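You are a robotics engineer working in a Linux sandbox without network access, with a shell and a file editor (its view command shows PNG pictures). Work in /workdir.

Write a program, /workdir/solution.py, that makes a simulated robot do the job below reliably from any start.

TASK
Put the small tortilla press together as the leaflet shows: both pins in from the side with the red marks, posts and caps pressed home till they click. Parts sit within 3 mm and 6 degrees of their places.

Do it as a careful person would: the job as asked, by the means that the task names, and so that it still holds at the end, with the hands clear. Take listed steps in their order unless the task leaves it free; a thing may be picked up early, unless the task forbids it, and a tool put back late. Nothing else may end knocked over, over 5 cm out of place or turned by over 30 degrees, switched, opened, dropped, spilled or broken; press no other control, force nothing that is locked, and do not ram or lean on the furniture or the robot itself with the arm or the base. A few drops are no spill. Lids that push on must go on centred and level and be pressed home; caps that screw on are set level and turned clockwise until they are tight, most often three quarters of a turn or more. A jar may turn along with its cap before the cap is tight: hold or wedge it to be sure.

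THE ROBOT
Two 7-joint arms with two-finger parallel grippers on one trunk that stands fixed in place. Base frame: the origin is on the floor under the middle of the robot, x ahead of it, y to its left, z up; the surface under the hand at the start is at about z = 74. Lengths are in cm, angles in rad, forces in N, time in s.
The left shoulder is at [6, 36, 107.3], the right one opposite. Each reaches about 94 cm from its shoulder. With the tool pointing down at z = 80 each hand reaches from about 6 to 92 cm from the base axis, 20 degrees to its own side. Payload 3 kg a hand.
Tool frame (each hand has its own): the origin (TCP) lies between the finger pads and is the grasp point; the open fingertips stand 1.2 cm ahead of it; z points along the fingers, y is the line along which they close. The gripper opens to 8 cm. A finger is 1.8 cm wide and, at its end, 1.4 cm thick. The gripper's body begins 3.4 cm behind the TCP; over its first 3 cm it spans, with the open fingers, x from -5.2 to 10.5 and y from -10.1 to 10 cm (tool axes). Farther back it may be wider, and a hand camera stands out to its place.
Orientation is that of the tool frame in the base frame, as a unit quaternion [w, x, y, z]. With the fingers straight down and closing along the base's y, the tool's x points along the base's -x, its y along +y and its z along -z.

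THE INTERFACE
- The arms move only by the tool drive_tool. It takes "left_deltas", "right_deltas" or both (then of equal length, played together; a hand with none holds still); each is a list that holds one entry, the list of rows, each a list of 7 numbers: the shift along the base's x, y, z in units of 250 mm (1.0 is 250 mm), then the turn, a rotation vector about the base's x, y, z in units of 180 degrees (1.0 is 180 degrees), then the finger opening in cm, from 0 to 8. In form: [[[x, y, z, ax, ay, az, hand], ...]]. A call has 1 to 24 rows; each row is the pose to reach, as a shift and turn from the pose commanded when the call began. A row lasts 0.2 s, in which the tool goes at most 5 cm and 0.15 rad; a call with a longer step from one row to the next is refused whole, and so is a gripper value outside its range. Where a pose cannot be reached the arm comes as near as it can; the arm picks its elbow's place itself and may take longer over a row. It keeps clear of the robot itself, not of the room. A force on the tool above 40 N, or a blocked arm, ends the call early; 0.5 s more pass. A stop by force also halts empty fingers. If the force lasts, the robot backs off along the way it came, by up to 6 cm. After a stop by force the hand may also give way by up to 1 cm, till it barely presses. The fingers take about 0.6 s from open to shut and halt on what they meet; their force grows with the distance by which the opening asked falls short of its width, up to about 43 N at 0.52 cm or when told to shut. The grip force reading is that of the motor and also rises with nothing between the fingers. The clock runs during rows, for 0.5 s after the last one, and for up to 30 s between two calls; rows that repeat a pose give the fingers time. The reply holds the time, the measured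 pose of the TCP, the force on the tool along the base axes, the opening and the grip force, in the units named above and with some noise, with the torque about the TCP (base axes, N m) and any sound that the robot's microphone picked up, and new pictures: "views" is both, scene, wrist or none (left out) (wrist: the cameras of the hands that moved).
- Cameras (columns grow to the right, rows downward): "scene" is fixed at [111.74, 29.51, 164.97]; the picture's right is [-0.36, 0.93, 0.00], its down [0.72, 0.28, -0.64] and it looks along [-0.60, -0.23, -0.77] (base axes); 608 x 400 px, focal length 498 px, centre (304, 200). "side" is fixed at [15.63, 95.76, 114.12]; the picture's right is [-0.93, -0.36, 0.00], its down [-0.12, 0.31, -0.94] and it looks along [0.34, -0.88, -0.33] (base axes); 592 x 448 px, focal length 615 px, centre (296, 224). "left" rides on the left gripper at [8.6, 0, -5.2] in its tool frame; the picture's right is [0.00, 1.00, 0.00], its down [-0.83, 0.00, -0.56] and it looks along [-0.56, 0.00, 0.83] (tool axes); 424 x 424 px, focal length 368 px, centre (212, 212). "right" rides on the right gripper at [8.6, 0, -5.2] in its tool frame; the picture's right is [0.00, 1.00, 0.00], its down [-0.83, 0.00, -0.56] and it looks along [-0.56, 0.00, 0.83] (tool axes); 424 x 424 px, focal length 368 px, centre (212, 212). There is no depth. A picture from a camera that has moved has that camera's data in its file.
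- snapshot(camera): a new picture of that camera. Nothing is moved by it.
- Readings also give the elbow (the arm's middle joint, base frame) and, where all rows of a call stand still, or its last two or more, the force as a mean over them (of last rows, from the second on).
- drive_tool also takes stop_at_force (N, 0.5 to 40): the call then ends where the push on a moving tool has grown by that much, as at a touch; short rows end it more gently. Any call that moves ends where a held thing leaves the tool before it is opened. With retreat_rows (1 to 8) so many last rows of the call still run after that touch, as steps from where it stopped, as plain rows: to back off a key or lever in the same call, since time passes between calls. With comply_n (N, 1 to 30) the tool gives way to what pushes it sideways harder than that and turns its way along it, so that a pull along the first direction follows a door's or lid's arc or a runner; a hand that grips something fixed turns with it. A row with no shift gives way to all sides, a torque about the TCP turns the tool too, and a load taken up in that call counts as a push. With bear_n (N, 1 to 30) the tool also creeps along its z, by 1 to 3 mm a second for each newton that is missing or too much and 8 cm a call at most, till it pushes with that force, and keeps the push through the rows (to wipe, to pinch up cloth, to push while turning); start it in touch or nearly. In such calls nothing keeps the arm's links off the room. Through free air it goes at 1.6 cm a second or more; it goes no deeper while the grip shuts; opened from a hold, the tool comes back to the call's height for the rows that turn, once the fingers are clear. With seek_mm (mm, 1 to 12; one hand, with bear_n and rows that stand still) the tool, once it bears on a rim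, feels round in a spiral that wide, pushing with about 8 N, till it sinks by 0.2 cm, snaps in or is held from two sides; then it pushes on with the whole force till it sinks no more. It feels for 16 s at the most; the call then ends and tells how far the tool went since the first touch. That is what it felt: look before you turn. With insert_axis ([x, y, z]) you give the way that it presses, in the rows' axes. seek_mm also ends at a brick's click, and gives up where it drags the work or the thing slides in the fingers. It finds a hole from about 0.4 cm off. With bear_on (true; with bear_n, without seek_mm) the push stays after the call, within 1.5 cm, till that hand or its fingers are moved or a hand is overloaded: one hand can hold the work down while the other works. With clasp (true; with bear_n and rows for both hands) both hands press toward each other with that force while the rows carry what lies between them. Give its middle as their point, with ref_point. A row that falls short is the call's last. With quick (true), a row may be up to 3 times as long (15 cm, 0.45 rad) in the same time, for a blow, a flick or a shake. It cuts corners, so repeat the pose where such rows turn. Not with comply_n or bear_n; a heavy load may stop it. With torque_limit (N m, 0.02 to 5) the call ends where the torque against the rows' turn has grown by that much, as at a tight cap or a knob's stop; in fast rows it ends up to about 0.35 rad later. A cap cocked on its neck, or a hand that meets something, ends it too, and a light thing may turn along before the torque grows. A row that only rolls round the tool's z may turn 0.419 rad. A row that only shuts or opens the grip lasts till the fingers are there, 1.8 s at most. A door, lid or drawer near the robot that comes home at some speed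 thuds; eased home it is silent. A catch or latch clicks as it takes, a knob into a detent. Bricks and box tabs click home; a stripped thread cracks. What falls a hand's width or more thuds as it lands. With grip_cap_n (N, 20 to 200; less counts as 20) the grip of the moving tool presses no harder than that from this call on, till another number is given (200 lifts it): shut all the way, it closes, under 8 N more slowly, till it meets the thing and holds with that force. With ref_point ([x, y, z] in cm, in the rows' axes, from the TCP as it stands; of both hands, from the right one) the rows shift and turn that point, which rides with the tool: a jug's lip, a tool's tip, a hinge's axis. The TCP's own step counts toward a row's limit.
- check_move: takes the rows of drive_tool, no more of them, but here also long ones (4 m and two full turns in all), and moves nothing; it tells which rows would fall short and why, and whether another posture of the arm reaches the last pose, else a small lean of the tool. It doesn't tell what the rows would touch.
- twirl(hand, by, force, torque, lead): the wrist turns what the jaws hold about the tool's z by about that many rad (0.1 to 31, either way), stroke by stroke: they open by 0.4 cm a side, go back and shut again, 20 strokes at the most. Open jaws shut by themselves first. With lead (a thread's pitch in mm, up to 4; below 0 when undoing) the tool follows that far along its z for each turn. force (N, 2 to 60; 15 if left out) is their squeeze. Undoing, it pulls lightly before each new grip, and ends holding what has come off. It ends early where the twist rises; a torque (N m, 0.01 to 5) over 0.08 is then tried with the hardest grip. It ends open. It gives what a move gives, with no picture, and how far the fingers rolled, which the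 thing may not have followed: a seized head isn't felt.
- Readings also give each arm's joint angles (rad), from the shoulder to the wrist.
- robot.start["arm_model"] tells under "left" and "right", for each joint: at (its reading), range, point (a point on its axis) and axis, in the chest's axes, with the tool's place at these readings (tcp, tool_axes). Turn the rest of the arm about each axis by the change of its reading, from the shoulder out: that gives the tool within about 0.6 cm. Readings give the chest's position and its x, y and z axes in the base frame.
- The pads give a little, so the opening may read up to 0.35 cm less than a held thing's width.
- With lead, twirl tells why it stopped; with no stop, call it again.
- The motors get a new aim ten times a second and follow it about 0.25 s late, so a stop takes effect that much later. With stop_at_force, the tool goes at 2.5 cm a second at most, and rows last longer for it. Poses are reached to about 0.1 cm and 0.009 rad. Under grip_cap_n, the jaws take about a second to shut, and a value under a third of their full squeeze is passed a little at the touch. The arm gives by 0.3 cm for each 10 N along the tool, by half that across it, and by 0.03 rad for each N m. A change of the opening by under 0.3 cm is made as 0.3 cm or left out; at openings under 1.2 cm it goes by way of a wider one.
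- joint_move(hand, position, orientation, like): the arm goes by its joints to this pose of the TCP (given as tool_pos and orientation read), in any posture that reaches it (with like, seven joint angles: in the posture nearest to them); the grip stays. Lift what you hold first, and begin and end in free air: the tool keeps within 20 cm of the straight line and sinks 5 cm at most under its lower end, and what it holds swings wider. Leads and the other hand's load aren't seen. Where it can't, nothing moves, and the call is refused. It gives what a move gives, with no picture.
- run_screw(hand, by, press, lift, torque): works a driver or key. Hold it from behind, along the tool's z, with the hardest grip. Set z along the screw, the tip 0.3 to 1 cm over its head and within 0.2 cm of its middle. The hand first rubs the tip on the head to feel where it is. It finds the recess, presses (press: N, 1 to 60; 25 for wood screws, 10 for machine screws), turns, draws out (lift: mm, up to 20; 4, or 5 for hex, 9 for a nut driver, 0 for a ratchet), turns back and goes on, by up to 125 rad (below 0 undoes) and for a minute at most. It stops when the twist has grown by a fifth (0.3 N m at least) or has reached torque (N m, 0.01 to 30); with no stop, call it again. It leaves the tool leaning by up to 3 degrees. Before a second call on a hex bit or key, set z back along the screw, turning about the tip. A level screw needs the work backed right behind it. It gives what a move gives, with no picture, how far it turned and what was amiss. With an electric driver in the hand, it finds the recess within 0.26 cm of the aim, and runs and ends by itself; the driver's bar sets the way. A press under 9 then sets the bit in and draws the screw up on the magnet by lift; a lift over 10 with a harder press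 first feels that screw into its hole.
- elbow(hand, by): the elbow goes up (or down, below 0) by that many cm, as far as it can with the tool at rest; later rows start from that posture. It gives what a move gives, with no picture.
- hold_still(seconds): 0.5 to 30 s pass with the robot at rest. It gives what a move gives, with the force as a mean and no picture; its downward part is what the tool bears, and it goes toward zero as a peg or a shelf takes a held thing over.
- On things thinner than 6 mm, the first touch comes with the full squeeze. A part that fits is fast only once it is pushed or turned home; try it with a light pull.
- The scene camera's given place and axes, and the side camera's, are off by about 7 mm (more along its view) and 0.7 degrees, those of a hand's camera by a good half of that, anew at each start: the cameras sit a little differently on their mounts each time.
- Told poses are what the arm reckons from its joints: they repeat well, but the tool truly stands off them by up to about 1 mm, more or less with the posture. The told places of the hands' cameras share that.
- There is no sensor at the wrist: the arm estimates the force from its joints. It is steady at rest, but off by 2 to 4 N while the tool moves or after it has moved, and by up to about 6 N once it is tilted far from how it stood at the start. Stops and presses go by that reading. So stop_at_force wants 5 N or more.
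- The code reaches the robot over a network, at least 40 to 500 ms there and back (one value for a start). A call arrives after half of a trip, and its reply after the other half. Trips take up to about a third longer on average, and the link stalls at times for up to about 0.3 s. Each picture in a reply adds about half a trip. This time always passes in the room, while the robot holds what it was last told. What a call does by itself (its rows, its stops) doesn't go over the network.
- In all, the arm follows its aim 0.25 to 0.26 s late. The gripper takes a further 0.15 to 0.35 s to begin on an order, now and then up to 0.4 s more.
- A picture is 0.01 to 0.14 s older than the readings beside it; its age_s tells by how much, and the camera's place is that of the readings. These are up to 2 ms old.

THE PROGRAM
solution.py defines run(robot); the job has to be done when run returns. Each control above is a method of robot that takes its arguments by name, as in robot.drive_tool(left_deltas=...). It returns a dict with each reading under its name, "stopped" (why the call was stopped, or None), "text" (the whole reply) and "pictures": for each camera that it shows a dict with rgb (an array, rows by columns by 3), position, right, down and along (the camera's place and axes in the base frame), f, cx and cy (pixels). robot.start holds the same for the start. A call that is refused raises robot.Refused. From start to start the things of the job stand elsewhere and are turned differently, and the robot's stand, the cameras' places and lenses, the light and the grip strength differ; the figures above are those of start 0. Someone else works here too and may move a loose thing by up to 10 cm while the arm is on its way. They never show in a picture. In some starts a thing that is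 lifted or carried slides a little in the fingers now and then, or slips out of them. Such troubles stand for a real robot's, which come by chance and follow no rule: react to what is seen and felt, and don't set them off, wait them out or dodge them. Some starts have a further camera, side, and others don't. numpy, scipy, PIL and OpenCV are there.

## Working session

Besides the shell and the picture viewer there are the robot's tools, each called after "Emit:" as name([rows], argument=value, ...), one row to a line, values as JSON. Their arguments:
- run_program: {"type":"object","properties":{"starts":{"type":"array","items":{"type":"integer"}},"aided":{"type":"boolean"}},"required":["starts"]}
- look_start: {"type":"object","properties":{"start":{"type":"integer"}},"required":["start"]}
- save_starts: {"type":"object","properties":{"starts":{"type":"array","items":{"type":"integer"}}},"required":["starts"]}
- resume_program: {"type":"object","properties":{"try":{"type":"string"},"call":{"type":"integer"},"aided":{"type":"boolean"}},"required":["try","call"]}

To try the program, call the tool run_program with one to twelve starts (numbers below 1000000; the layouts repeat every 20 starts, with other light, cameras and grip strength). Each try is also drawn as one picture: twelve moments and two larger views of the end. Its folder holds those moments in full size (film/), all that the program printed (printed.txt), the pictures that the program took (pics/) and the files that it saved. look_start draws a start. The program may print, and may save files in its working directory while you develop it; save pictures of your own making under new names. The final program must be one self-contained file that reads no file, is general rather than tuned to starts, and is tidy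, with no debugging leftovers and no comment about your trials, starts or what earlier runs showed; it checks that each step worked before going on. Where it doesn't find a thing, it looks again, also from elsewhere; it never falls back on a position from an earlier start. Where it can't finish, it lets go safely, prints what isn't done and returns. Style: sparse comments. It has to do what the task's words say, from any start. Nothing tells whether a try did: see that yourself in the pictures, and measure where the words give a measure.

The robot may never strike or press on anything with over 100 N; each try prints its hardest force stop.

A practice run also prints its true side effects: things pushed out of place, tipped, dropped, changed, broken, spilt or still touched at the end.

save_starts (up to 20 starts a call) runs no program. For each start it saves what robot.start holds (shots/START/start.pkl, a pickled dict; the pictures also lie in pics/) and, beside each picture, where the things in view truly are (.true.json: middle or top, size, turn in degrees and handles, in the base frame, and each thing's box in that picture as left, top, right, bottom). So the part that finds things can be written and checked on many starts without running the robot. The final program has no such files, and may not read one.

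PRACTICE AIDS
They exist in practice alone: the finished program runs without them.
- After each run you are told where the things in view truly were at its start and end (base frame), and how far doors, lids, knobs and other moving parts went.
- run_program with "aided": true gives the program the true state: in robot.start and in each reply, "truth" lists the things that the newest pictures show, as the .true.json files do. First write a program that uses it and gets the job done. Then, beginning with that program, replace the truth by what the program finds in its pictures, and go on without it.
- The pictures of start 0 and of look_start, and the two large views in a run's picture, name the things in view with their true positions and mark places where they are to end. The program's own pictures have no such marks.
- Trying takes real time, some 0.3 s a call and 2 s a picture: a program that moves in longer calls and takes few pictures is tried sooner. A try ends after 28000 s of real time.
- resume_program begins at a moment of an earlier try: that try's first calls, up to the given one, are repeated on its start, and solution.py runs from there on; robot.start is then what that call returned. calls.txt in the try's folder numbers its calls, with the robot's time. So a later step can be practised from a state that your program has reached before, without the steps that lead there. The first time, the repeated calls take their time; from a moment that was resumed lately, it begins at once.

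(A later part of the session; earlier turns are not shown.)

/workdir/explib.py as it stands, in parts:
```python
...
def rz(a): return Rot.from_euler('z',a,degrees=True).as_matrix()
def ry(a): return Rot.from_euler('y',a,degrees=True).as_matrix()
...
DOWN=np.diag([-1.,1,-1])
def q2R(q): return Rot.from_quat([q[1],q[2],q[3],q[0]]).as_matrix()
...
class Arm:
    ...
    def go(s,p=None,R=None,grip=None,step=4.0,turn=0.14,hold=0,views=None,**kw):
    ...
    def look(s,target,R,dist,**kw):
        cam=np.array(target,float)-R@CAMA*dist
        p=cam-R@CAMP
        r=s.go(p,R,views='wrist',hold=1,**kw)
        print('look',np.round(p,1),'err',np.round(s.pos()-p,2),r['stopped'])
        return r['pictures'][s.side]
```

View /workdir/tmp/a.png

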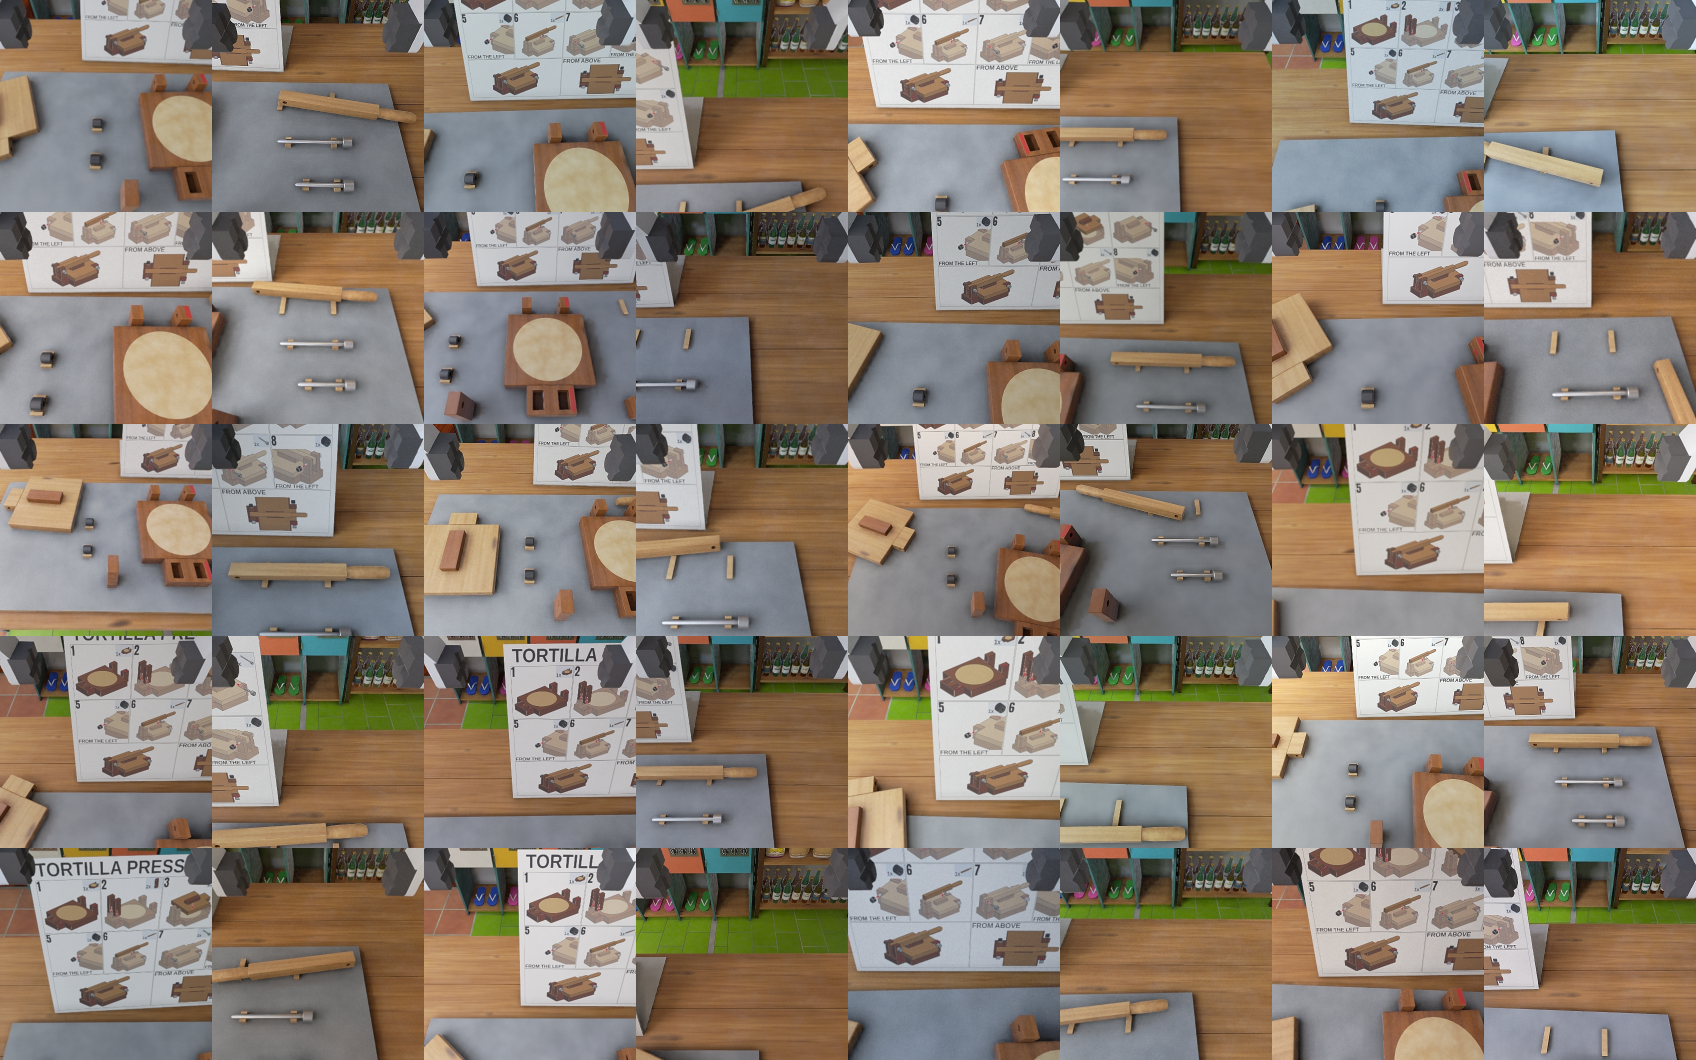

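```bash
cd /workdir; cat > geo.py <<'E'
# offline bundle adjustment for part dimensions
import numpy as np, cv2, pickle
from scipy.spatial.transform import Rotation as Rot
from scipy.ndimage import map_coordinates
def RV(v): return Rot.from_rotvec(v).as_matrix()
class Cam:
    def __init__(s,p,side):
        s.rgb=p['rgb']; s.side=side
        R=np.array([p['right'],p['down'],p['along']],float).T
        u,_,vt=np.linalg.svd(R); s.R0=u@vt; s.p0=np.array(p['position'],float); s.f=p['f']; s.c=np.array([p['cx'],p['cy']])
        im=cv2.GaussianBlur(p['rgb'].astype(np.float32),(0,0),0.6)
        M=np.array([[.33,.34,.33],[1,-1,0],[.4,.4,-.8]],np.float32)
        s.im=im@M.T
        s.set(np.zeros(8))
    def set(s,c):
        s.R=s.R0@RV(c[3:6]); s.p=s.p0+s.R0@c[:3]; s.ff=s.f*(1+c[6]); s.k=c[7]
    def proj(s,P):
        q=(P-s.p)@s.R; x=q[...,:2]/q[...,2:]
        x=x*(1+s.k*(x**2).sum(-1,keepdims=True))
        return x*s.ff+s.c-0.5
    def ray(s,uv):
        return np.append((np.array(uv)+0.5-s.c)/s.ff,1)@s.R.T
def box_edges(lo,hi,bev=0.0,skip=()):
    E=[];b=np.array([lo,hi],float)
    for a in range(3):
        i,j=[k for k in range(3) if k!=a]
        for si in(0,1):
            for sj in(0,1):
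                p=np.zeros(3);p[i]=b[si,i]+bev*(1-2*si);p[j]=b[sj,j]+bev*(1-2*sj)
                n=np.zeros(3);n[i]=2*si-1;n[j]=2*sj-1
                q=p.copy();p[a]=b[0,a];q[a]=b[1,a];E.append((p,q,n*(bev+0.01)))
    return E
def seg(p,q,n,lift=np.zeros(3)):
    t=((np.arange(n)+1)/(n+1))[:,None];p=np.array(p,float);q=np.array(q,float)
    return np.hstack([p+(q-p)*t,np.tile((q-p)/np.linalg.norm(q-p),(n,1)),np.tile(lift,(n,1))])
def circ(c,ax,r,n,lift=0.01):
    i,j=[k for k in range(3) if k!=ax];a=np.arange(n)*2*np.pi/n
    P=np.tile(np.array(c,float),(n,1));P[:,i]+=r*np.cos(a);P[:,j]+=r*np.sin(a)
    T=np.zeros((n,3));T[:,i]=-np.sin(a);T[:,j]=np.cos(a)
    L=np.zeros((n,3));L[:,ax]=lift
    return np.hstack([P,T,L])
def rect(x0,x1,y0,y1,z,n,m):
    L=np.array([0,0,.01])
    return np.vstack([seg([x0,y0,z],[x1,y0,z],n,L),seg([x0,y1,z],[x1,y1,z],n,L),seg([x0,y0,z],[x0,y1,z],m,L),seg([x1,y0,z],[x1,y1,z],m,L)])
def boxs(lo,hi,ns,bev=0):
    return np.vstack([seg(p,q,ns[k//4],n) for k,(p,q,n) in enumerate(box_edges(lo,hi,bev))])
def hidden(P,eye,boxes):
    h=np.zeros(len(P),bool);d=eye-P;d[np.abs(d)<1e-9]=1e-9
    for lo,hi in boxes:
        a=(np.array(lo)-P)/d;b=(np.array(hi)-P)/d
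        t0=np.minimum(a,b).max(1);t1=np.maximum(a,b).min(1)
        h|=(t1>np.maximum(t0,0))&(t0<1)
    return h
def measure(cam,P,T,rng):
    uv=cam.proj(P);t=cam.proj(P+T*0.01)-uv;t/=np.linalg.norm(t,axis=1,keepdims=True)+1e-12
    n=np.c_[-t[:,1],t[:,0]];s=np.arange(-rng-1,rng+1.01,0.5)
    prof=0
    for k in(-1,0,1):
        q=(uv[:,None]+n[:,None]*s[:,None]+t[:,None]*k).astype(np.float32)
        prof=prof+cv2.remap(cam.im,q[...,0],q[...,1],cv2.INTER_CUBIC,borderMode=cv2.BORDER_REPLICATE)/3
    g=np.linalg.norm(prof[:,2:]-prof[:,:-2],axis=2);s=s[1:-1]
    pk=(g[:,1:-1]>=g[:,:-2])&(g[:,1:-1]>g[:,2:])
    sc=g[:,1:-1]*pk*np.exp(-0.5*(s[1:-1]/rng)**2);k=sc.argmax(1)+1;i=np.arange(len(P))
    a,b,c=g[i,k-1],g[i,k],g[i,k+1];off=s[k]+0.25*(a-c)/np.minimum(a-2*b+c,-1e-6)
    ok=(sc.max(1)>3)&(uv>3).all(1)&(uv<420).all(1)&~((uv[:,1]>310)&((uv[:,0]<90)|(uv[:,0]>350)))
    return uv+n*off[:,None],n,np.where(ok,np.minimum(b/12,1),0)
def adjust(cams,objs,X,free,rngs=(8,6,4,3,2,2,2),prior={}):
    # objs: list of (fn(X,cam)->(samples,boxes), posekey, viewnames)
    keys=list(free)
    def world(X,fn,pk,cam):
        R=Rot.from_euler('xyz',[X.get(pk+'rx',0),X.get(pk+'ry',0),X[pk+'a']],degrees=True).as_matrix();t=np.array([X[pk+'x'],X[pk+'y'],X[pk+'z']])
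        S,B=fn(X,(cam.p-t)@R)
        return S,B,R,t
    def setc(X):
        for n,c in cams.items():
            v=np.array([X.get(c.side+str(i),0) for i in range(6)]+[X.get('df',0),X.get('k1',0)])
            v[:3]+=[X.get(n+'_'+str(i),0) for i in range(3)]
            c.set(v)
    for rng in rngs:
        setc(X);M=[]
        for fn,pk,names in objs:
            for n in names:
                cam=cams[n];S,B,R,t=world(X,fn,pk,cam)
                vis=~hidden(S[:,:3]+S[:,6:],(cam.p-t)@R,B)&(((S[:,:3]@R.T+t-cam.p)@cam.R)[:,2]>2)
                m,nn,w=measure(cam,S[:,:3]@R.T+t,S[:,3:6]@R.T,rng);i=np.where(vis&(w>0))[0]
                M.append((fn,pk,n,i,m[i],nn[i],w[i]))
        def res(X,only=None):
            setc(X);o=[]
            for j,(fn,pk,n,i,m,nn,w) in enumerate(M):
                if only and n!=only: o.append(R0[j]);continue
                S,B,R,t=world(X,fn,pk,cams[n]);o.append(((cams[n].proj(S[i,:3]@R.T+t)-m)*nn).sum(1))
            return o
        R0=res(X);r=np.concatenate(R0);w0=np.concatenate([m[-1] for m in M])
        J=np.array([(np.concatenate(res({**X,k:X.get(k,0)+1e-4},k[:-2] if k[:-2] in cams else None))-r)/1e-4 for k in keys]).T
        d=np.zeros(len(keys));pw=np.array([1/prior.get(k,30)**2 for k in keys]);x0=np.array([X.get(k,0) if k in prior else 0 for k in keys])
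        for _ in range(12):
            e=r+J@d;w=w0/(1+(e/(rng*0.2))**2)**1.5/3
            H=J.T@(J*w[:,None])+np.diag(pw);d=np.linalg.solve(H,-J.T@(w*r)-pw*x0)
        for k,v in zip(keys,d): X[k]=X.get(k,0)+v
        print(rng,len(r),'med',np.median(np.abs(e)).round(3))
    sd=np.sqrt(np.diag(np.linalg.inv(H)));setc(X)
    print(' '.join(f'{k}={X[k]:.3f}({s*1000:.0f})' if abs(X[k])>0.02 else f'{k}={X[k]:.4f}' for k,s in zip(keys,sd) if k[:-2] not in cams))
    def draw(n,sc=2,crop=None):
        cam=cams[n];im=cv2.resize(cam.rgb[:,:,::-1],None,fx=sc,fy=sc,interpolation=cv2.INTER_CUBIC)
        for fn,pk,names in objs:
            if n not in names: continue
            S,B,R,t=world(X,fn,pk,cam);vis=~hidden(S[:,:3]+S[:,6:],(cam.p-t)@R,B)
            for u in cam.proj(S[vis,:3]@R.T+t):
                if (np.abs(u)<1000).all(): cv2.circle(im,tuple(np.round(((u+0.5)*sc-0.5)*8).astype(int).tolist()),6,(0,255,0),-1,cv2.LINE_AA,3)
        if crop: im=im[crop[1]*sc:crop[3]*sc,crop[0]*sc:crop[2]*sc]
        return im[::-1,::-1]
    return draw
E
cat > ba1.py <<'E'
from geo import *
P=pickle.load(open('runs/002_start0/exp1.pkl','rb'))
right=['pin_top','pin_a','lever_top','lever_a','lever_b','lever_c','pin_b','base_e','base_f']
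cams={n:Cam(p,'R' if n in right else 'L') for n,p in P.items() if not n.startswith('leaf')}
def base(X,eye):
    g=X.get;bv=g('bev')
    B=[([-g('bw'),-g('bl'),0],[g('bw'),g('bl'),g('bh')]),([-g('sw'),-g('sl'),0],[g('sw'),-g('bl'),g('sh')])]
    B+=[([s*g('ec')-g('et'),g('e0'),0],[s*g('ec')+g('et'),g('e1'),g('eh')]) for s in(-1,1)]
    S=[boxs(*B[0],(40,40,6),bv),boxs(*B[1],(20,12,6),0),boxs(*B[2],(6,8,12),bv),boxs(*B[3],(6,8,12),bv)]
    S+=[circ([0,g('dy'),g('dz')],2,g('dr'),120)]
    for s in(-1,1):
        S+=[rect(s*g('kx')-g('kw'),s*g('kx')+g('kw'),g('ky')-g('kl'),g('ky')+g('kl'),g('sh'),8,12)]
        for f in(-1,1): S+=[circ([s*g('ec')+f*g('et'),g('hy'),g('hz')],0,g('hr'),24,f*0.01)]
    return np.vstack(S),B
def post(X,eye):
    g=X.get;B=[([-g('pw'),-g('pl'),0],[g('pw'),g('pl'),g('ph')])]
    S=[boxs(*B[0],(6,10,24),0)]+[circ([f*g('pw'),0,g('phz')],0,g('phr'),24,f*0.01) for f in(-1,1)]
    return np.vstack(S),B
def lid(X,eye):
    g=X.get;bv=g('bev')
    B=[([-g('lw'),-g('ll'),0],[g('lw'),g('ll'),g('lh')]),([-g('tw'),g('ll'),g('t0')],[g('tw'),g('tl'),g('th')]),([-g('rw'),g('r0'),g('lh')],[g('rw'),g('r1'),g('rh')])]
    S=[boxs(*B[0],(40,40,6),bv),boxs(*B[1],(16,10,6),0),boxs(*B[2],(8,24,4),bv)]+[circ([f*g('tw'),g('lhy'),g('lhz')],0,g('lhr'),24,f*0.01) for f in(-1,1)]
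    return np.vstack(S),B
X=dict(bw=8,bl=7.5,bh=2.6,sw=4.1,sl=12.0,sh=2.6,ec=4,et=1,e0=7.6,e1=10.4,eh=5,dy=0,dz=2.62,dr=6.7,kx=2.1,kw=.9,ky=-9.8,kl=1.5,hy=9,hz=3.8,hr=.45,bev=0.03,
 Bx=57.6,By=6.23,Bz=75.2,Ba=-88,pw=.86,pl=1.46,ph=8.1,phz=6.6,phr=.45,P1x=45.5,P1y=18.1,P1z=75.2,P1a=-91,P2x=45.1,P2y=-9.9,P2z=75.2,P2a=-91,
 lw=8,ll=7.2,lh=2.2,tw=2.9,t0=0,tl=10.1,th=2.2,rw=1.3,r0=-4,r1=4,rh=3.5,lhy=8.9,lhz=1.1,lhr=.45,Dx=60.85,Dy=43.7,Dz=75.2,Da=111)
bn=['base_top','base_top_a','base_top_b','base_a','base_b','base_c','base_d','base_e','base_f','cap_a']
objs=[(base,'B',bn),(post,'P1',['post_a','post_b','base_f','base_top','cap_a']),(post,'P2',['base_c','post_a','base_top']),(lid,'D',['lid_a','lid_b','lid_top','lid_c','cap_c'])]
cal=[s+str(i) for s in 'LR' for i in range(6)]
prior={k:(0.4 if int(k[1])<3 else 0.007) for k in cal}
poses=[o+k for o in('B','P1','P2','D') for k in 'xyza']
adjust(cams,objs,X,cal+[p for p in poses if p[-1]!='z'],(14,10,8,6),prior)
dims=[k for k in X if k not in poses and k not in cal and k not in('t0','bw')]
per=[n+'_'+str(i) for n in cams for i in range(3) if any(n in o[2] for o in objs)]
prior.update({k:0.03 for k in per})
draw=adjust(cams,objs,X,cal+[p for p in poses if p[-1]!='z']+dims,(6,4,3),prior)
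draw=adjust(cams,objs,X,cal+[p for p in poses if p[-1]!='z']+dims+per+['df','k1','bw'],(3,2,2,2),prior)
print({n:[round(X[n+'_'+str(i)],3) for i in range(3)] for n in cams if n+'_0' in X})
pickle.dump(X,open('tmp/X1.pkl','wb'))
cv2.imwrite('tmp/a.png',np.vstack([np.hstack([draw(n) for n in r]) for r in(('base_f','base_e'),('cap_a','lid_c'))]))
E
time python3 ba1.py
```

```text
14 6998 med 1.138
10 6971 med 0.948
8 6946 med 0.851
6 6894 med 0.785
L0=-0.045(17) L1=0.204(16) L2=0.531(9) L3=0.0016 L4=0.0043 L5=-0.0035 R0=-0.476(42) R1=0.274(53) R2=0.324(27) R3=-0.0006 R4=-0.0004 R5=-0.0047 Bx=57.712(6) By=6.279(6) Ba=-88.418(27) P1x=45.583(9) P1y=18.158(12) P1a=-90.168(431) P2x=45.210(19) P2y=-9.859(31) P2a=-89.609(980) Dx=60.998(8) Dy=43.839(9) Da=110.271(80)
6 6883 med 0.285
4 6729 med 0.266
3 6719 med 0.252
L0=-0.024(16) L1=0.235(16) L2=0.579(17) L3=0.0027 L4=0.0036 L5=-0.0033 R0=-0.543(39) R1=0.246(57) R2=0.385(30) R3=-0.0022 R4=0.0022 R5=-0.0041 Bx=57.738(9) By=6.285(6) Ba=-88.441(26) P1x=45.589(9) P1y=18.163(11) P1a=-90.276(444) P2x=45.208(19) P2y=-9.843(28) P2a=-89.885(1047) Dx=61.033(11) Dy=43.878(8) Da=110.573(61) bl=7.516(9) bh=2.620(20) sw=3.990(12) sl=11.986(13) sh=2.650(17) ec=3.993(7) et=0.998(9) e0=7.465(15) e1=10.387(15) eh=4.948(25) dy=-0.203(10) dz=2.725(14) dr=6.603(5) kx=2.118(9) kw=0.894(8) ky=-9.795(13) kl=1.494(10) hy=8.976(20) hz=3.779(30) hr=0.390(14) bev=0.033(6) pw=0.835(10) pl=1.456(7) ph=7.980(23) phz=6.230(24) phr=0.385(14) lw=7.997(10) ll=7.108(11) lh=1.854(18) tw=2.910(13) tl=10.163(15) th=1.860(22) rw=1.482(15) r0=-3.440(37) r1=4.568(26) rh=3.376(21) lhy=9.093(30) lhz=0.942(36) lhr=0.366(21)
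3 6720 med 0.204
2 6663 med 0.192
2 6656 med 0.191
2 6658 med 0.188
L0=-0.0068 L1=0.263(29) L2=0.525(68) L3=0.0033 L4=0.0031 L5=-0.0032 R0=-0.529(53) R1=0.262(67) R2=0.332(72) R3=-0.0021 R4=0.0012 R5=-0.0035 Bx=57.749(17) By=6.289(17) Ba=-88.473(59) P1x=45.604(22) P1y=18.166(23) P1a=-90.219(524) P2x=45.215(32) P2y=-9.846(44) P2a=-89.895(1121) Dx=61.044(21) Dy=43.882(20) Da=110.577(84) bl=7.547(15) bh=2.666(29) sw=3.984(14) sl=11.992(20) sh=2.696(24) ec=3.995(9) et=1.023(13) e0=7.441(21) e1=10.420(22) eh=4.991(35) dy=-0.205(11) dz=2.749(20) dr=6.607(9) kx=2.120(10) kw=0.894(9) ky=-9.806(18) kl=1.493(11) hy=8.976(25) hz=3.811(41) hr=0.394(15) bev=0.059(11) pw=0.834(11) pl=1.456(8) ph=8.010(33) phz=6.248(32) phr=0.383(15) lw=8.029(20) ll=7.133(19) lh=1.894(32) tw=2.902(15) tl=10.177(22) th=1.897(30) rw=1.505(19) r0=-3.448(43) r1=4.609(30) rh=3.433(32) lhy=9.100(36) lhz=0.969(41) lhr=0.371(23) df=0.0007 k1=0.0022 bw=8.033(18)
{'base_top': [np.float64(0.004), np.float64(0.004), np.float64(-0.004)], 'base_top_a': [np.float64(0.009), np.float64(-0.029), np.float64(0.001)], 'base_top_b': [np.float64(-0.013), np.float64(-0.015), np.float64(0.002)], 'base_a': [np.float64(0.015), np.float64(0.009), np.float64(-0.016)], 'base_b': [np.float64(-0.009), np.float64(0.011), np.float64(-0.005)], 'base_c': [np.float64(0.003), np.float64(0.01), np.float64(0.009)], 'base_d': [np.float64(0.006), np.float64(-0.02), np.float64(0.013)], 'post_a': [np.float64(0.012), np.float64(-0.002), np.float64(0.001)], 'cap_a': [np.float64(0.007), np.float64(0.007), np.float64(-0.001)], 'post_b': [np.float64(-0.004), np.float64(0.004), np.float64(0.0)], 'cap_c': [np.float64(-0.021), np.float64(0.016), np.float64(-0.002)], 'lid_a': [np.float64(0.008), np.float64(0.005), np.float64(-0.007)], 'lid_b': [np.float64(0.001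), np.float64(0.014), np.float64(-0.003)], 'lid_top': [np.float64(0.002), np.float64(-0.008), np.float64(0.002)], 'lid_c': [np.float64(-0.019), np.float64(-0.005), np.float64(0.012)], 'base_e': [np.float64(-0.009), np.float64(-0.004), np.float64(-0.002)], 'base_f': [np.float64(0.006), np.float64(0.006), np.float64(0.004)]}
real	0m12.078s
user	0m13.312s
sys	0m0.176s
```

View /workdir/tmp/a.png

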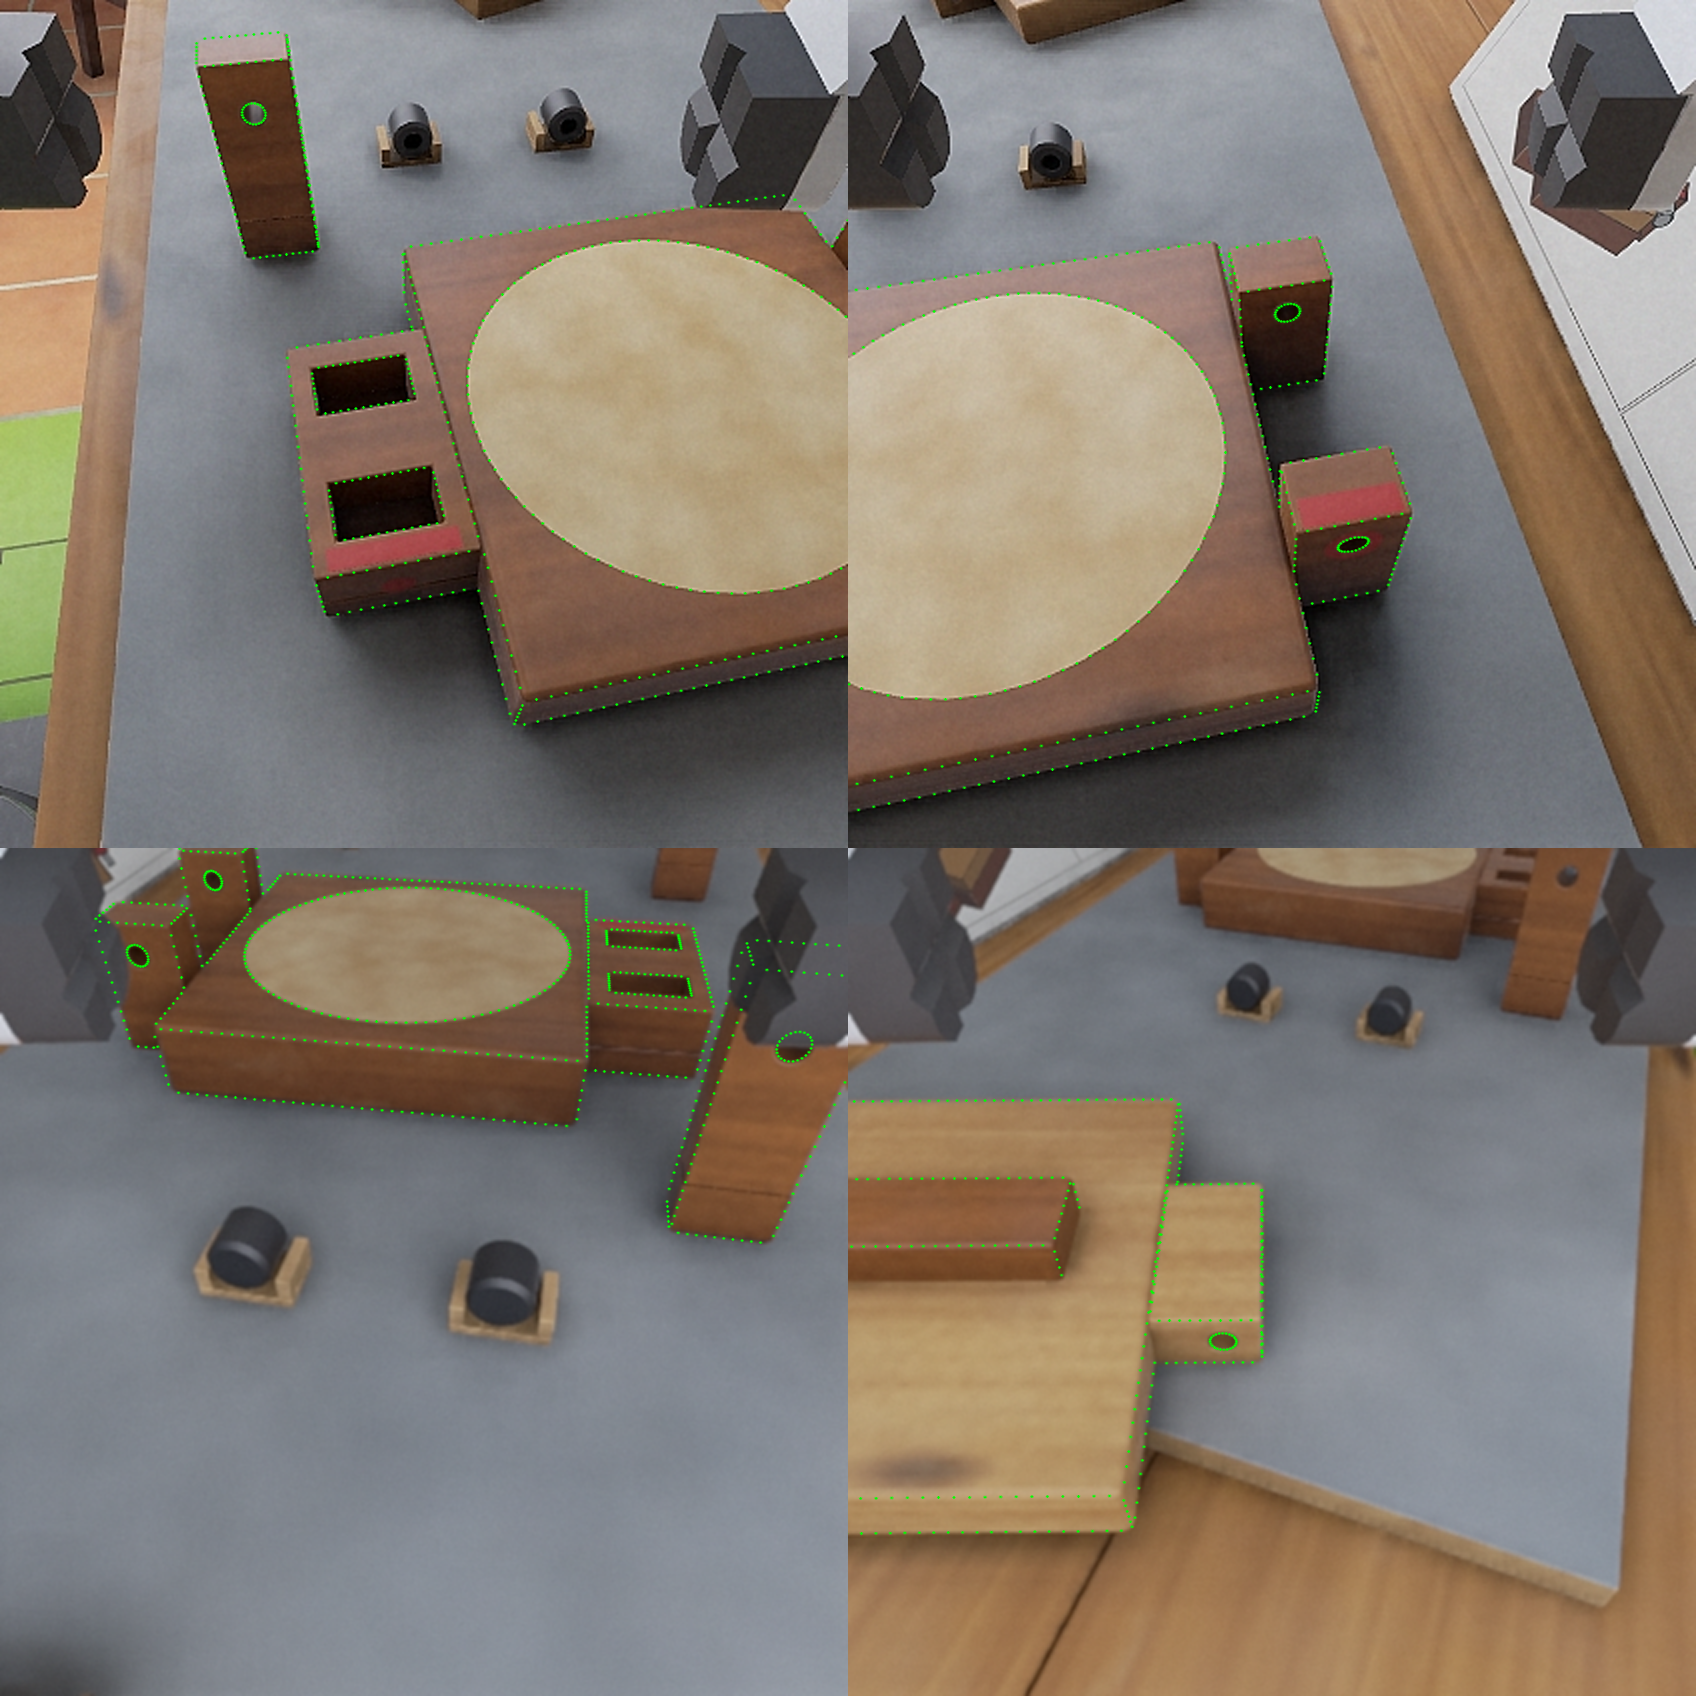

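```bash
cd /workdir; cat > ba2.py <<'E'
from geo import *
P=pickle.load(open('runs/002_start0/exp1.pkl','rb'))
right=['pin_top','pin_a','lever_top','lever_a','lever_b','lever_c','pin_b','base_e','base_f']
cams={n:Cam(p,'R' if n in right else 'L') for n,p in P.items()}
X=pickle.load(open('tmp/X1.pkl','rb'))
for k in list(X):
    if k[:-2] in cams: X[k]=0
def sil(x0,x1,r0,r1,eye,n,ax=0):
    e=eye[[1,2]] if ax==0 else eye[[0,2]];d=np.linalg.norm(e);a=np.arctan2(e[1],e[0]);o=[]
    for s in(-1,1):
        b=a+s*np.arccos(r0/d);u=np.array([0,np.cos(b),np.sin(b)])
        S=seg(u*r0+[x0,0,0],u*r1+[x1,0,0],n,u*0.02)
        if ax: S=S[:,[1,0,2,4,3,5,7,6,8]]
        o.append(S)
    return np.vstack(o)
def rim(x,r,out,eye,n=32):
    S=circ([x,0,0],0,r,n,0);v=eye-S[:,:3]
    vis=(v[:,0]*out>0)|((v[:,1:]*S[:,1:3]).sum(1)>0)
    S[~vis,6:]=-S[~vis,:3]+[x-out*0.3,0,0]
    return S
def pin(key):
    def f(X,eye):
        g=X.get;L=g(key);h=g('hl');r=g('sr');R=g('HR')
        S=[sil(-h/2,h/2,R,R,eye,10),sil(h/2,L-g('tp'),r,r,eye,40),sil(L-g('tp'),L,r,g('tr'),eye,5),rim(-h/2,R-g('hb'),-1,eye),rim(h/2,R-g('hb'),1,eye),rim(L,g('tr'),1,eye,16)]
        return np.vstack(S),[([-h/2+.01,-R*.6,-R*.6],[h/2-.01,R*.6,R*.6]),([0,-r*.6,-r*.6],[L-.01,r*.6,r*.6])]
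    return f
def cap(X,eye):
    g=X.get;h=g('cl');R=g('cr')
    S=[sil(-h/2,h/2,R,R,eye,10),rim(-h/2,R-g('cb'),-1,eye),rim(h/2,R-g('cb2'),1,eye),circ([h/2,0,0],0,g('ci'),20,0.01)]
    S=np.vstack(S);low=(S[:,2]<-0.1)&(np.abs(S[:,1])>.5);S[low,6:]=-S[low,:3]
    return S,[([-h/2+.01,-R*.55,-R*.55],[h/2-.01,R*.55,R*.55])]
def lever(X,eye):
    g=X.get;w=g('vw');B=[([-w,-g('v0'),-g('vh')],[w,g('v1'),g('vh')])]
    S=[boxs(*B[0],(8,50,8),0),sil(g('v1')+.3,g('v2')-1.5,g('vr'),g('vr'),eye,16,1)]+[circ([f*w,0,g('vz')],0,g('vhr'),24,f*0.01) for f in(-1,1)]
    return np.vstack(S),B
def board(X,eye):
    g=X.get
    return rect(-g('gw'),g('gw'),-g('gl'),g('gl'),0,200,80),[]
X.update(L1=X['L1'],long=12.0,short=8.0,hl=1.8,sr=.35,HR=.9,tp=.5,tr=.2,hb=0.05,Ax=57.85,Ay=-27.8,Az=76.2,Aa=89.5,Sx=50.85,Sy=-27.4,Sz=76.2,Sa=89.5,
 cl=1.7,cr=.9,cb=.1,cb2=0.02,ci=.4,C1x=58.8,C1y=22.95,C1z=76.35,C1a=-90.5,C2x=51.8,C2y=23.05,C2z=76.35,C2a=-90.5,
 vw=1.1,vh=1.1,v0=1.1,v1=18.9,v2=24.9,vr=.9,vz=0,vhr=.39,Vx=66.55,Vy=-16.5,Vz=77.3,Va=171,Vrx=-2.6,Vry=0)
objs=[(pin('long'),'A',['pin_top','pin_a','pin_b','lever_top','lever_a','lever_b']),(pin('short'),'S',['pin_top','pin_a','pin_b','lever_top','lever_a']),
 (cap,'C1',['cap_a','cap_b','cap_c','base_e','base_f','base_top','post_b']),(cap,'C2',['cap_a','cap_b','cap_c','base_f','base_top','post_a','post_b']),(lever,'V',['pin_top','pin_a','pin_b','lever_top','lever_a','lever_b','lever_c'])]
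poses=[o+k for o in('A','S','C1','C2','V') for k in 'xyza' if o+k not in('C1a','C2a')]+['Vrx','Vry']
adjust(cams,objs,X,poses,(8,6,4,4))
dims='long short hl sr HR tp tr hb cl cr cb cb2 ci vw vh v0 v1 vr vz vhr'.split()
draw=adjust(cams,objs,X,poses+dims,(5,4,3,2,2,2))
pickle.dump(X,open('tmp/X2.pkl','wb'))
a=np.vstack([draw('pin_top',3,(100,110,370,310)),draw('pin_a',3,(100,110,370,310))])
b=np.vstack([draw('cap_c',3,(120,120,390,270)),draw('cap_a',3,(120,120,390,270)),draw('lever_b',3,(120,180,390,280))])
cv2.imwrite('tmp/a.png',np.hstack([a,b]))
# leaflet corners
def tri(obs):
    A=np.zeros((3,3));b=np.zeros(3)
    for n,uv,sc in obs:
        c=cams[n];d=c.ray(423-((np.array(uv)+.5)/sc-.5));d/=np.linalg.norm(d);M=np.eye(3)-np.outer(d,d);A+=M;b+=M@c.p
    return np.linalg.solve(A,b).round(2)
print('bottom left',tri([('leaf',(49,434),1.3),('leaf6',(602-551,373),1.3),('leaf5',(67,974-509),1.2)]))
print('bottom right',tri([('leaf',(497,451),1.3),('leaf7',(1601-1102,400),1.3),('leaf3',(1458-1018,1008-509),1.2)]))
print('top left',tri([('leaf0',(76,69),1.2),('leaf',(52,122),1.3)]))
print('no 1',tri([('leaf0',(91,124),1.2),('leaf',(63,151),1.3)]))
print('no 4 corner',tri([('leaf2',(1453-1018,133),1.2),('leaf',(497,157),1.3)]))
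E
time python3 ba2.py
```

```text
8 3595 med 1.122
6 3596 med 0.976
4 3579 med 0.785
4 3565 med 0.774
Ax=57.898(14) Ay=-27.851(17) Az=76.021(24) Aa=89.153(102) Sx=50.889(13) Sy=-27.438(14) Sz=76.059(22) Sa=88.897(183) C1x=58.725(13) C1y=22.962(15) C1z=76.371(19) C2x=51.748(11) C2y=23.171(12) C2z=76.304(16) Vx=66.546(18) Vy=-16.601(17) Vz=77.348(26) Va=171.371(98) Vrx=-3.282(158) Vry=1.489(340)
5 3590 med 0.54
4 3596 med 0.486
3 3512 med 0.431
2 3451 med 0.359
2 3441 med 0.357
2 3425 med 0.359
Ax=57.893(15) Ay=-27.957(13) Az=76.047(24) Aa=89.053(124) Sx=50.889(14) Sy=-27.545(12) Sz=76.077(22) Sa=89.051(200) C1x=58.745(16) C1y=23.016(16) C1z=76.292(24) C2x=51.742(13) C2y=23.123(12) C2z=76.269(23) Vx=66.521(22) Vy=-16.629(25) Vz=77.352(29) Va=171.377(92) Vrx=-3.019(131) Vry=0.331(544) long=12.117(45) short=8.114(37) hl=1.606(18) sr=0.334(6) HR=0.877(14) tp=1.618(445) tr=0.175(42) hb=0.111(27) cl=1.562(21) cr=0.906(14) cb=0.105(26) cb2=-0.0089 ci=0.362(20) vw=1.096(9) vh=1.046(16) v0=1.169(37) v1=18.805(68) vr=1.059(12) vz=0.032(36) vhr=0.404(19)
bottom left [78.58 27.63 74.17]
bottom right [ 76.74 -14.64  74.14]
top left [ 89.6   25.49 100.88]
no 1 [92.07 26.18 97.64]
no 4 corner [ 89.37 -13.91  97.97]
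real	0m3.647s
user	0m4.799s
sys	0m0.112s
```

View /workdir/tmp/a.png

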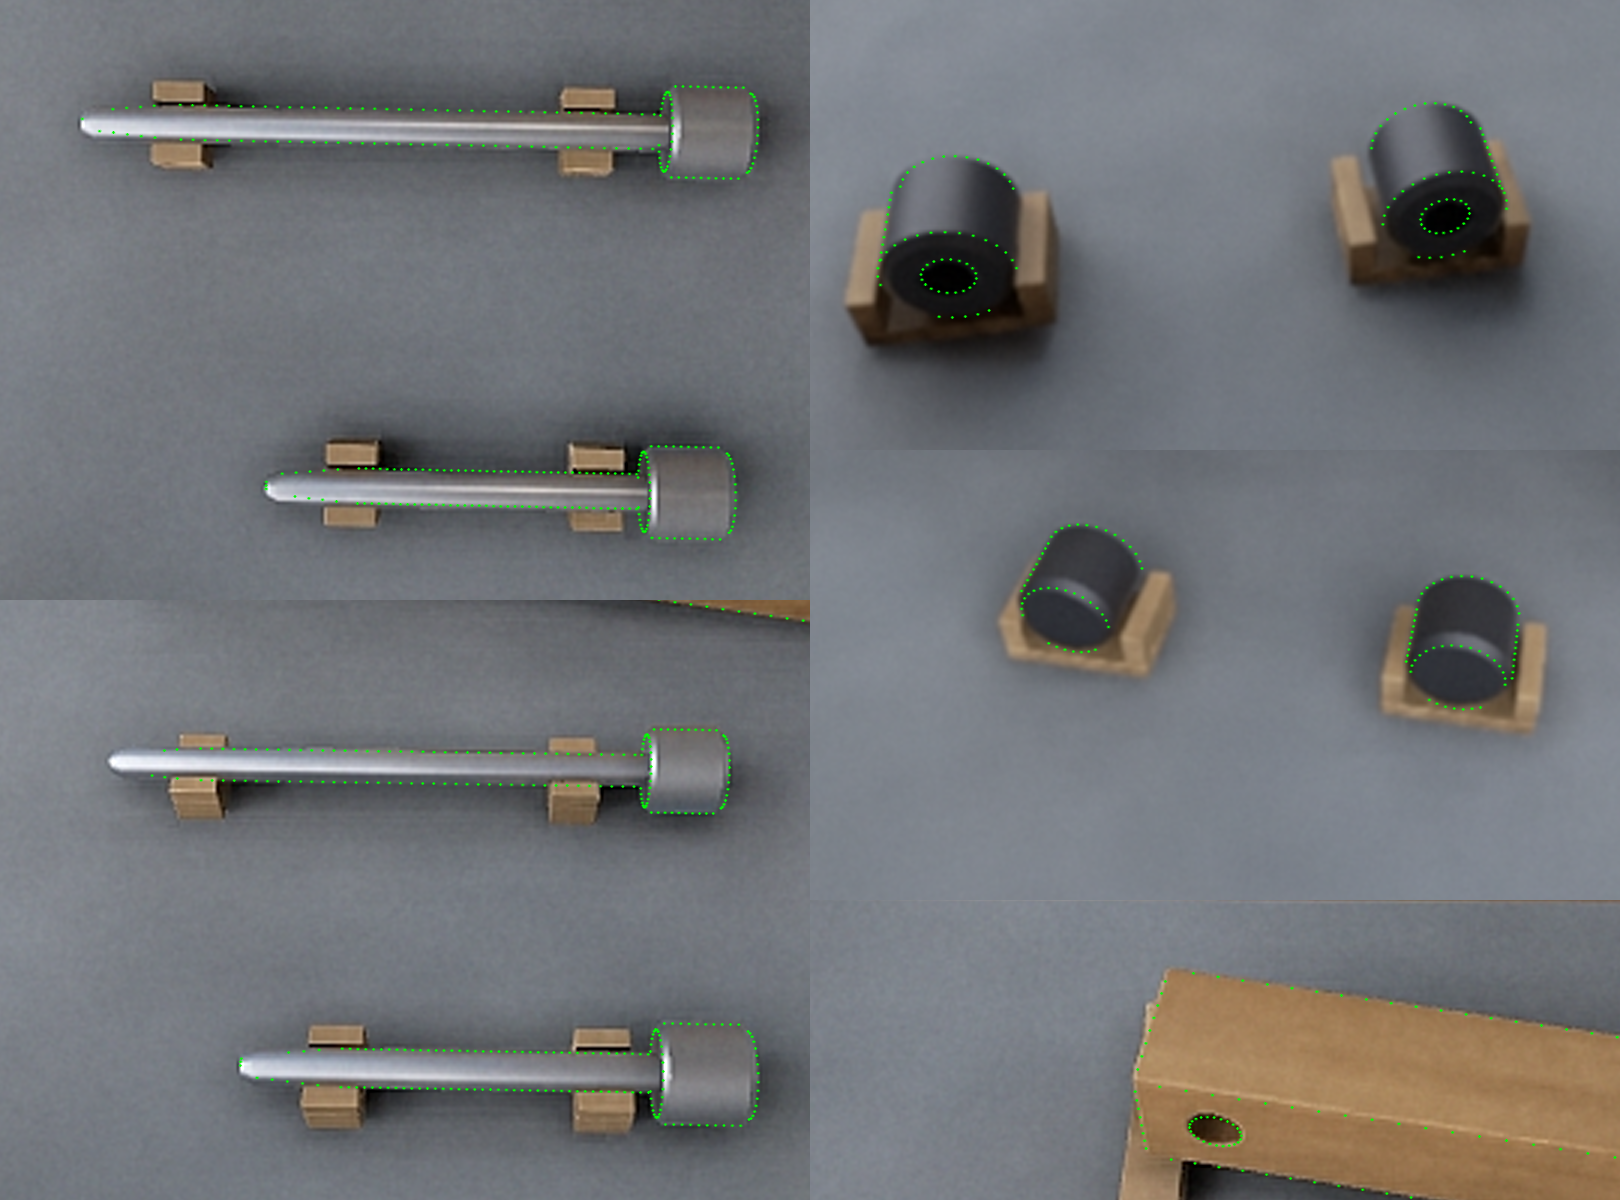

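```bash
cd /workdir; cat > exp2.py <<'E'
def run(robot):
    L=Arm(robot,'left'); Rr=Arm(robot,'right')
    pics={}
    def keep(n,r,side):
        p=dict(r['pictures'][side]); p['read']={k:v for k,v in r.items() if k not in('pictures','text')}; pics[n]=p
        R=q2R(r[side+'_orientation']); print(n,'cam in tool',np.round(R.T@(p['position']-r[side+'_tool_pos']),2),np.round(R.T@p['along'],4),np.round(R.T@p['right'],4),r[side+'_grip_width'])
    keep('start',robot.start,'right'); keep('startL',robot.start,'left')
    # right camera sees its own fingers against the board
    Rr.go([55,-2,100]); L.go([50,35,105])
    Rr.go([42,-18,82],ry(10)@DOWN)
    for g in (8,6.5,5,3.5,1.8,0):
        Rr.go(grip=g); keep(f'f{g}',Rr.go(hold=2,views='wrist'),'right')
    Rr.go([50,-22,100],DOWN,grip=8)
    L.go([50,15,100],rz(0)@DOWN,grip=3)
    def view(n,tgt,yaw,tilt,d):
        R=rz(yaw)@ry(-tilt)@DOWN
        Rr.look(tgt,R,d); keep(n,Rr.last,'right')
    view('h0',[50,15,106],90,56,42)
    L.go(R=rz(-90)@DOWN); view('h1',[50,15,106],90,56,42)
    view('h2',[50,15,101],90,56,24)
    L.go(R=rz(0)@DOWN); view('h3',[50,15,101],90,56,26)
    view('h4',[50,15,112],90,70,50)
    L.go(R=rz(90)@DOWN); view('h5',[50,15,106],90,56,42)
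    L.go(R=rz(-90)@DOWN)
    Rr.go([50,-20,100],rz(90)@DOWN)
    for tl,tr in((0,0),(10,10),(20,20),(0,30),(0,45)):
        Rr.go([50,-15,95],rz(90)@ry(-tr)@DOWN); L.go([50,8,95],rz(-90)@ry(-tl)@DOWN)
        rows=[[0,k/25,0,0,0,0,8] for k in range(2,23)]
        r=robot.check_move(right_deltas=[rows]); print(tl,tr,r['text'][:900])
    print(r.keys())
    print(robot.snapshot(camera='left').keys())
    pickle.dump(pics,open('exp2.pkl','wb'))
E
cat explib.py exp2.py > solution.py
```

```text
(no output)
```

Emit:
run_program(starts=[0])

```text
start 0: the program ran to its end; ended at 61 s after 44 calls; force stops 1, the hardest at 40 N; side effects: none; picture: runs/003_start0/film.png
truly, at the start (base frame, cm): press base middle [56.8, 6.2, 77.7], turned -88.0 degrees; press lid middle [59.5, 43.2, 76.9], turned 111.0 degrees; press lever middle [64.7, -28.3, 76.8], turned 171.0 degrees; long hinge pin middle [57.9, -22.3, 76.2], turned 179.0 degrees; short lever pin middle [50.9, -23.9, 76.2], turned 179.0 degrees; press post middle [45.5, 18.1, 79.2], turned -91.0 degrees; press post middle [45.1, -9.9, 79.2], turned -91.0 degrees; pin cap middle [58.7, 22.9, 76.4], turned -1.0 degrees; pin cap middle [51.7, 23.0, 76.4], turned -1.0 degrees; grey work board middle [56.3, 3.9, 75.1], turned -91.0 degrees; tortilla press leaflet middle [87.0, 6.0, 87.3], turned -92.0 degrees
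truly, at the end (base frame, cm): press base middle [56.8, 6.2, 77.7], turned -88.0 degrees; press lid middle [59.5, 43.2, 76.9], turned 111.0 degrees; press lever middle [64.7, -28.3, 76.8], turned 171.0 degrees; long hinge pin middle [57.9, -22.3, 76.2], turned 179.0 degrees; short lever pin middle [50.9, -23.9, 76.2], turned 179.0 degrees; press post middle [45.5, 18.1, 79.2], turned -91.0 degrees; press post middle [45.1, -14.8, 76.1], turned 104.0 degrees; pin cap middle [58.7, 22.9, 76.4], turned -1.0 degrees; pin cap middle [51.7, 23.0, 76.4], turned -1.0 degrees; grey work board middle [56.3, 3.9, 75.1], turned -91.0 degrees; tortilla press leaflet middle [87.0, 6.0, 87.3], turned -92.0 degrees
e-04] 8.0
f6.5 cam in tool [ 8.66  0.04 -5.1 ] [-5.625e-01 -4.000e-04  8.268e-01] [-4.e-04  1.e+00  2.e-04] 6.5
f5 cam in tool [ 8.64  0.06 -5.1 ] [-5.626e-01  2.000e-04  8.268e-01] [-2.0000e-04  1.0001e+00 -4.0000e-04] 4.99
f3.5 cam in tool [ 8.64  0.06 -5.1 ] [-5.626e-01  2.000e-04  8.268e-01] [-2.0000e-04  1.0001e+00 -3.0000e-04] 3.51
f1.8 cam in tool [ 8.64  0.05 -5.1 ] [-5.626e-01  2.000e-04  8.268e-01] [-1.0000e-04  1.0001e+00 -3.0000e-04] 1.8
f0 cam in tool [ 8.64  0.06 -5.1 ] [-5.626e-01  2.000e-04  8.269e-01] [-1.0000e-04  1.0001e+00 -3.0000e-04] 0.0
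look [ 50.  -17.9 110.1] err [0.04 0.02 0.  ] None
h0 cam in tool [ 8.7   0.01 -5.09] [-5.624e-01  8.000e-04  8.269e-01] [-2.0e-04  1.0e+00 -1.1e-03] 8.0
look [ 50.  -17.9 110.1] err [ 0.03  0.   -0.01] None
h1 cam in tool [ 8.7   0.   -5.08] [-5.627e-01  7.000e-04  8.267e-01] [-3.0e-04  1.0e+00 -1.1e-03] 8.0
look [5.000e+01 1.000e-01 1.051e+02] err [ 0.    0.04 -0.03] None
h2 cam in tool [ 8.73 -0.01 -5.09] [-5.632e-01  8.000e-04  8.264e-01] [ 5.e-04  1.e+00 -6.e-04] 8.0
look [ 50.   -1.9 105.1] err [ 0.03  0.04 -0.05] None
h3 cam in tool [ 8.71 -0.01 -5.09] [-0.5639 -0.0025  0.8259] [-0.0018  1.      0.0018] 8.0
look [ 50.  -25.6 106. ] err [ 0.02 -0.03 -0.05] None
h4 cam in tool [ 8.74  0.01 -5.12] [-0.5624 -0.0024  0.8269] [-8.0e-04  1.0e+00  2.4e-03] 8.0
look [ 50.  -17.9 110.1] err [ 0.   -0.02  0.  ] None
h5 cam in tool [ 8.71 -0.01 -5.1 ] [-5.632e-01  2.000e-04  8.263e-01] [-0.0012  1.     -0.001 ] 8.0
0 0 right hand would fall short: row 13, 14, 15, 16, 17, 18, 19, 20, 21 (row 13: the arm would meet the other arm; short by 0.9 cm and 0.0 rad; no clear posture reaches the last pose from here)
10 10 right hand would fall short: row 19, 20, 21 (row 19: the arm would meet the other arm; short by 0.6 cm and 0.0 rad; no clear posture reaches the last pose from here; it does with the tool turned by [0.192, -0.175, -0.035] rad about the base axes)
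20 20 every row is in reach
0 30 right hand would fall short: row 20 (row 20: the arm would meet the other arm; short by 0.7 cm and 0.0 rad; no clear posture reaches the last pose from here; it does with the tool turned by [0.0, -0.227, -0.122] rad about the base axes)
0 45 right hand would fall short: row 20, 21 (row 20: the arm would meet the other arm; short by 0.7 cm and 0.0 rad; another posture of the arm reaches the last pose)
dict_keys(['stopped', 'text', 'right hand would fall short', 'pictures'])
dict_keys(['stopped', 'text', 'taken', 'pictures'])
```

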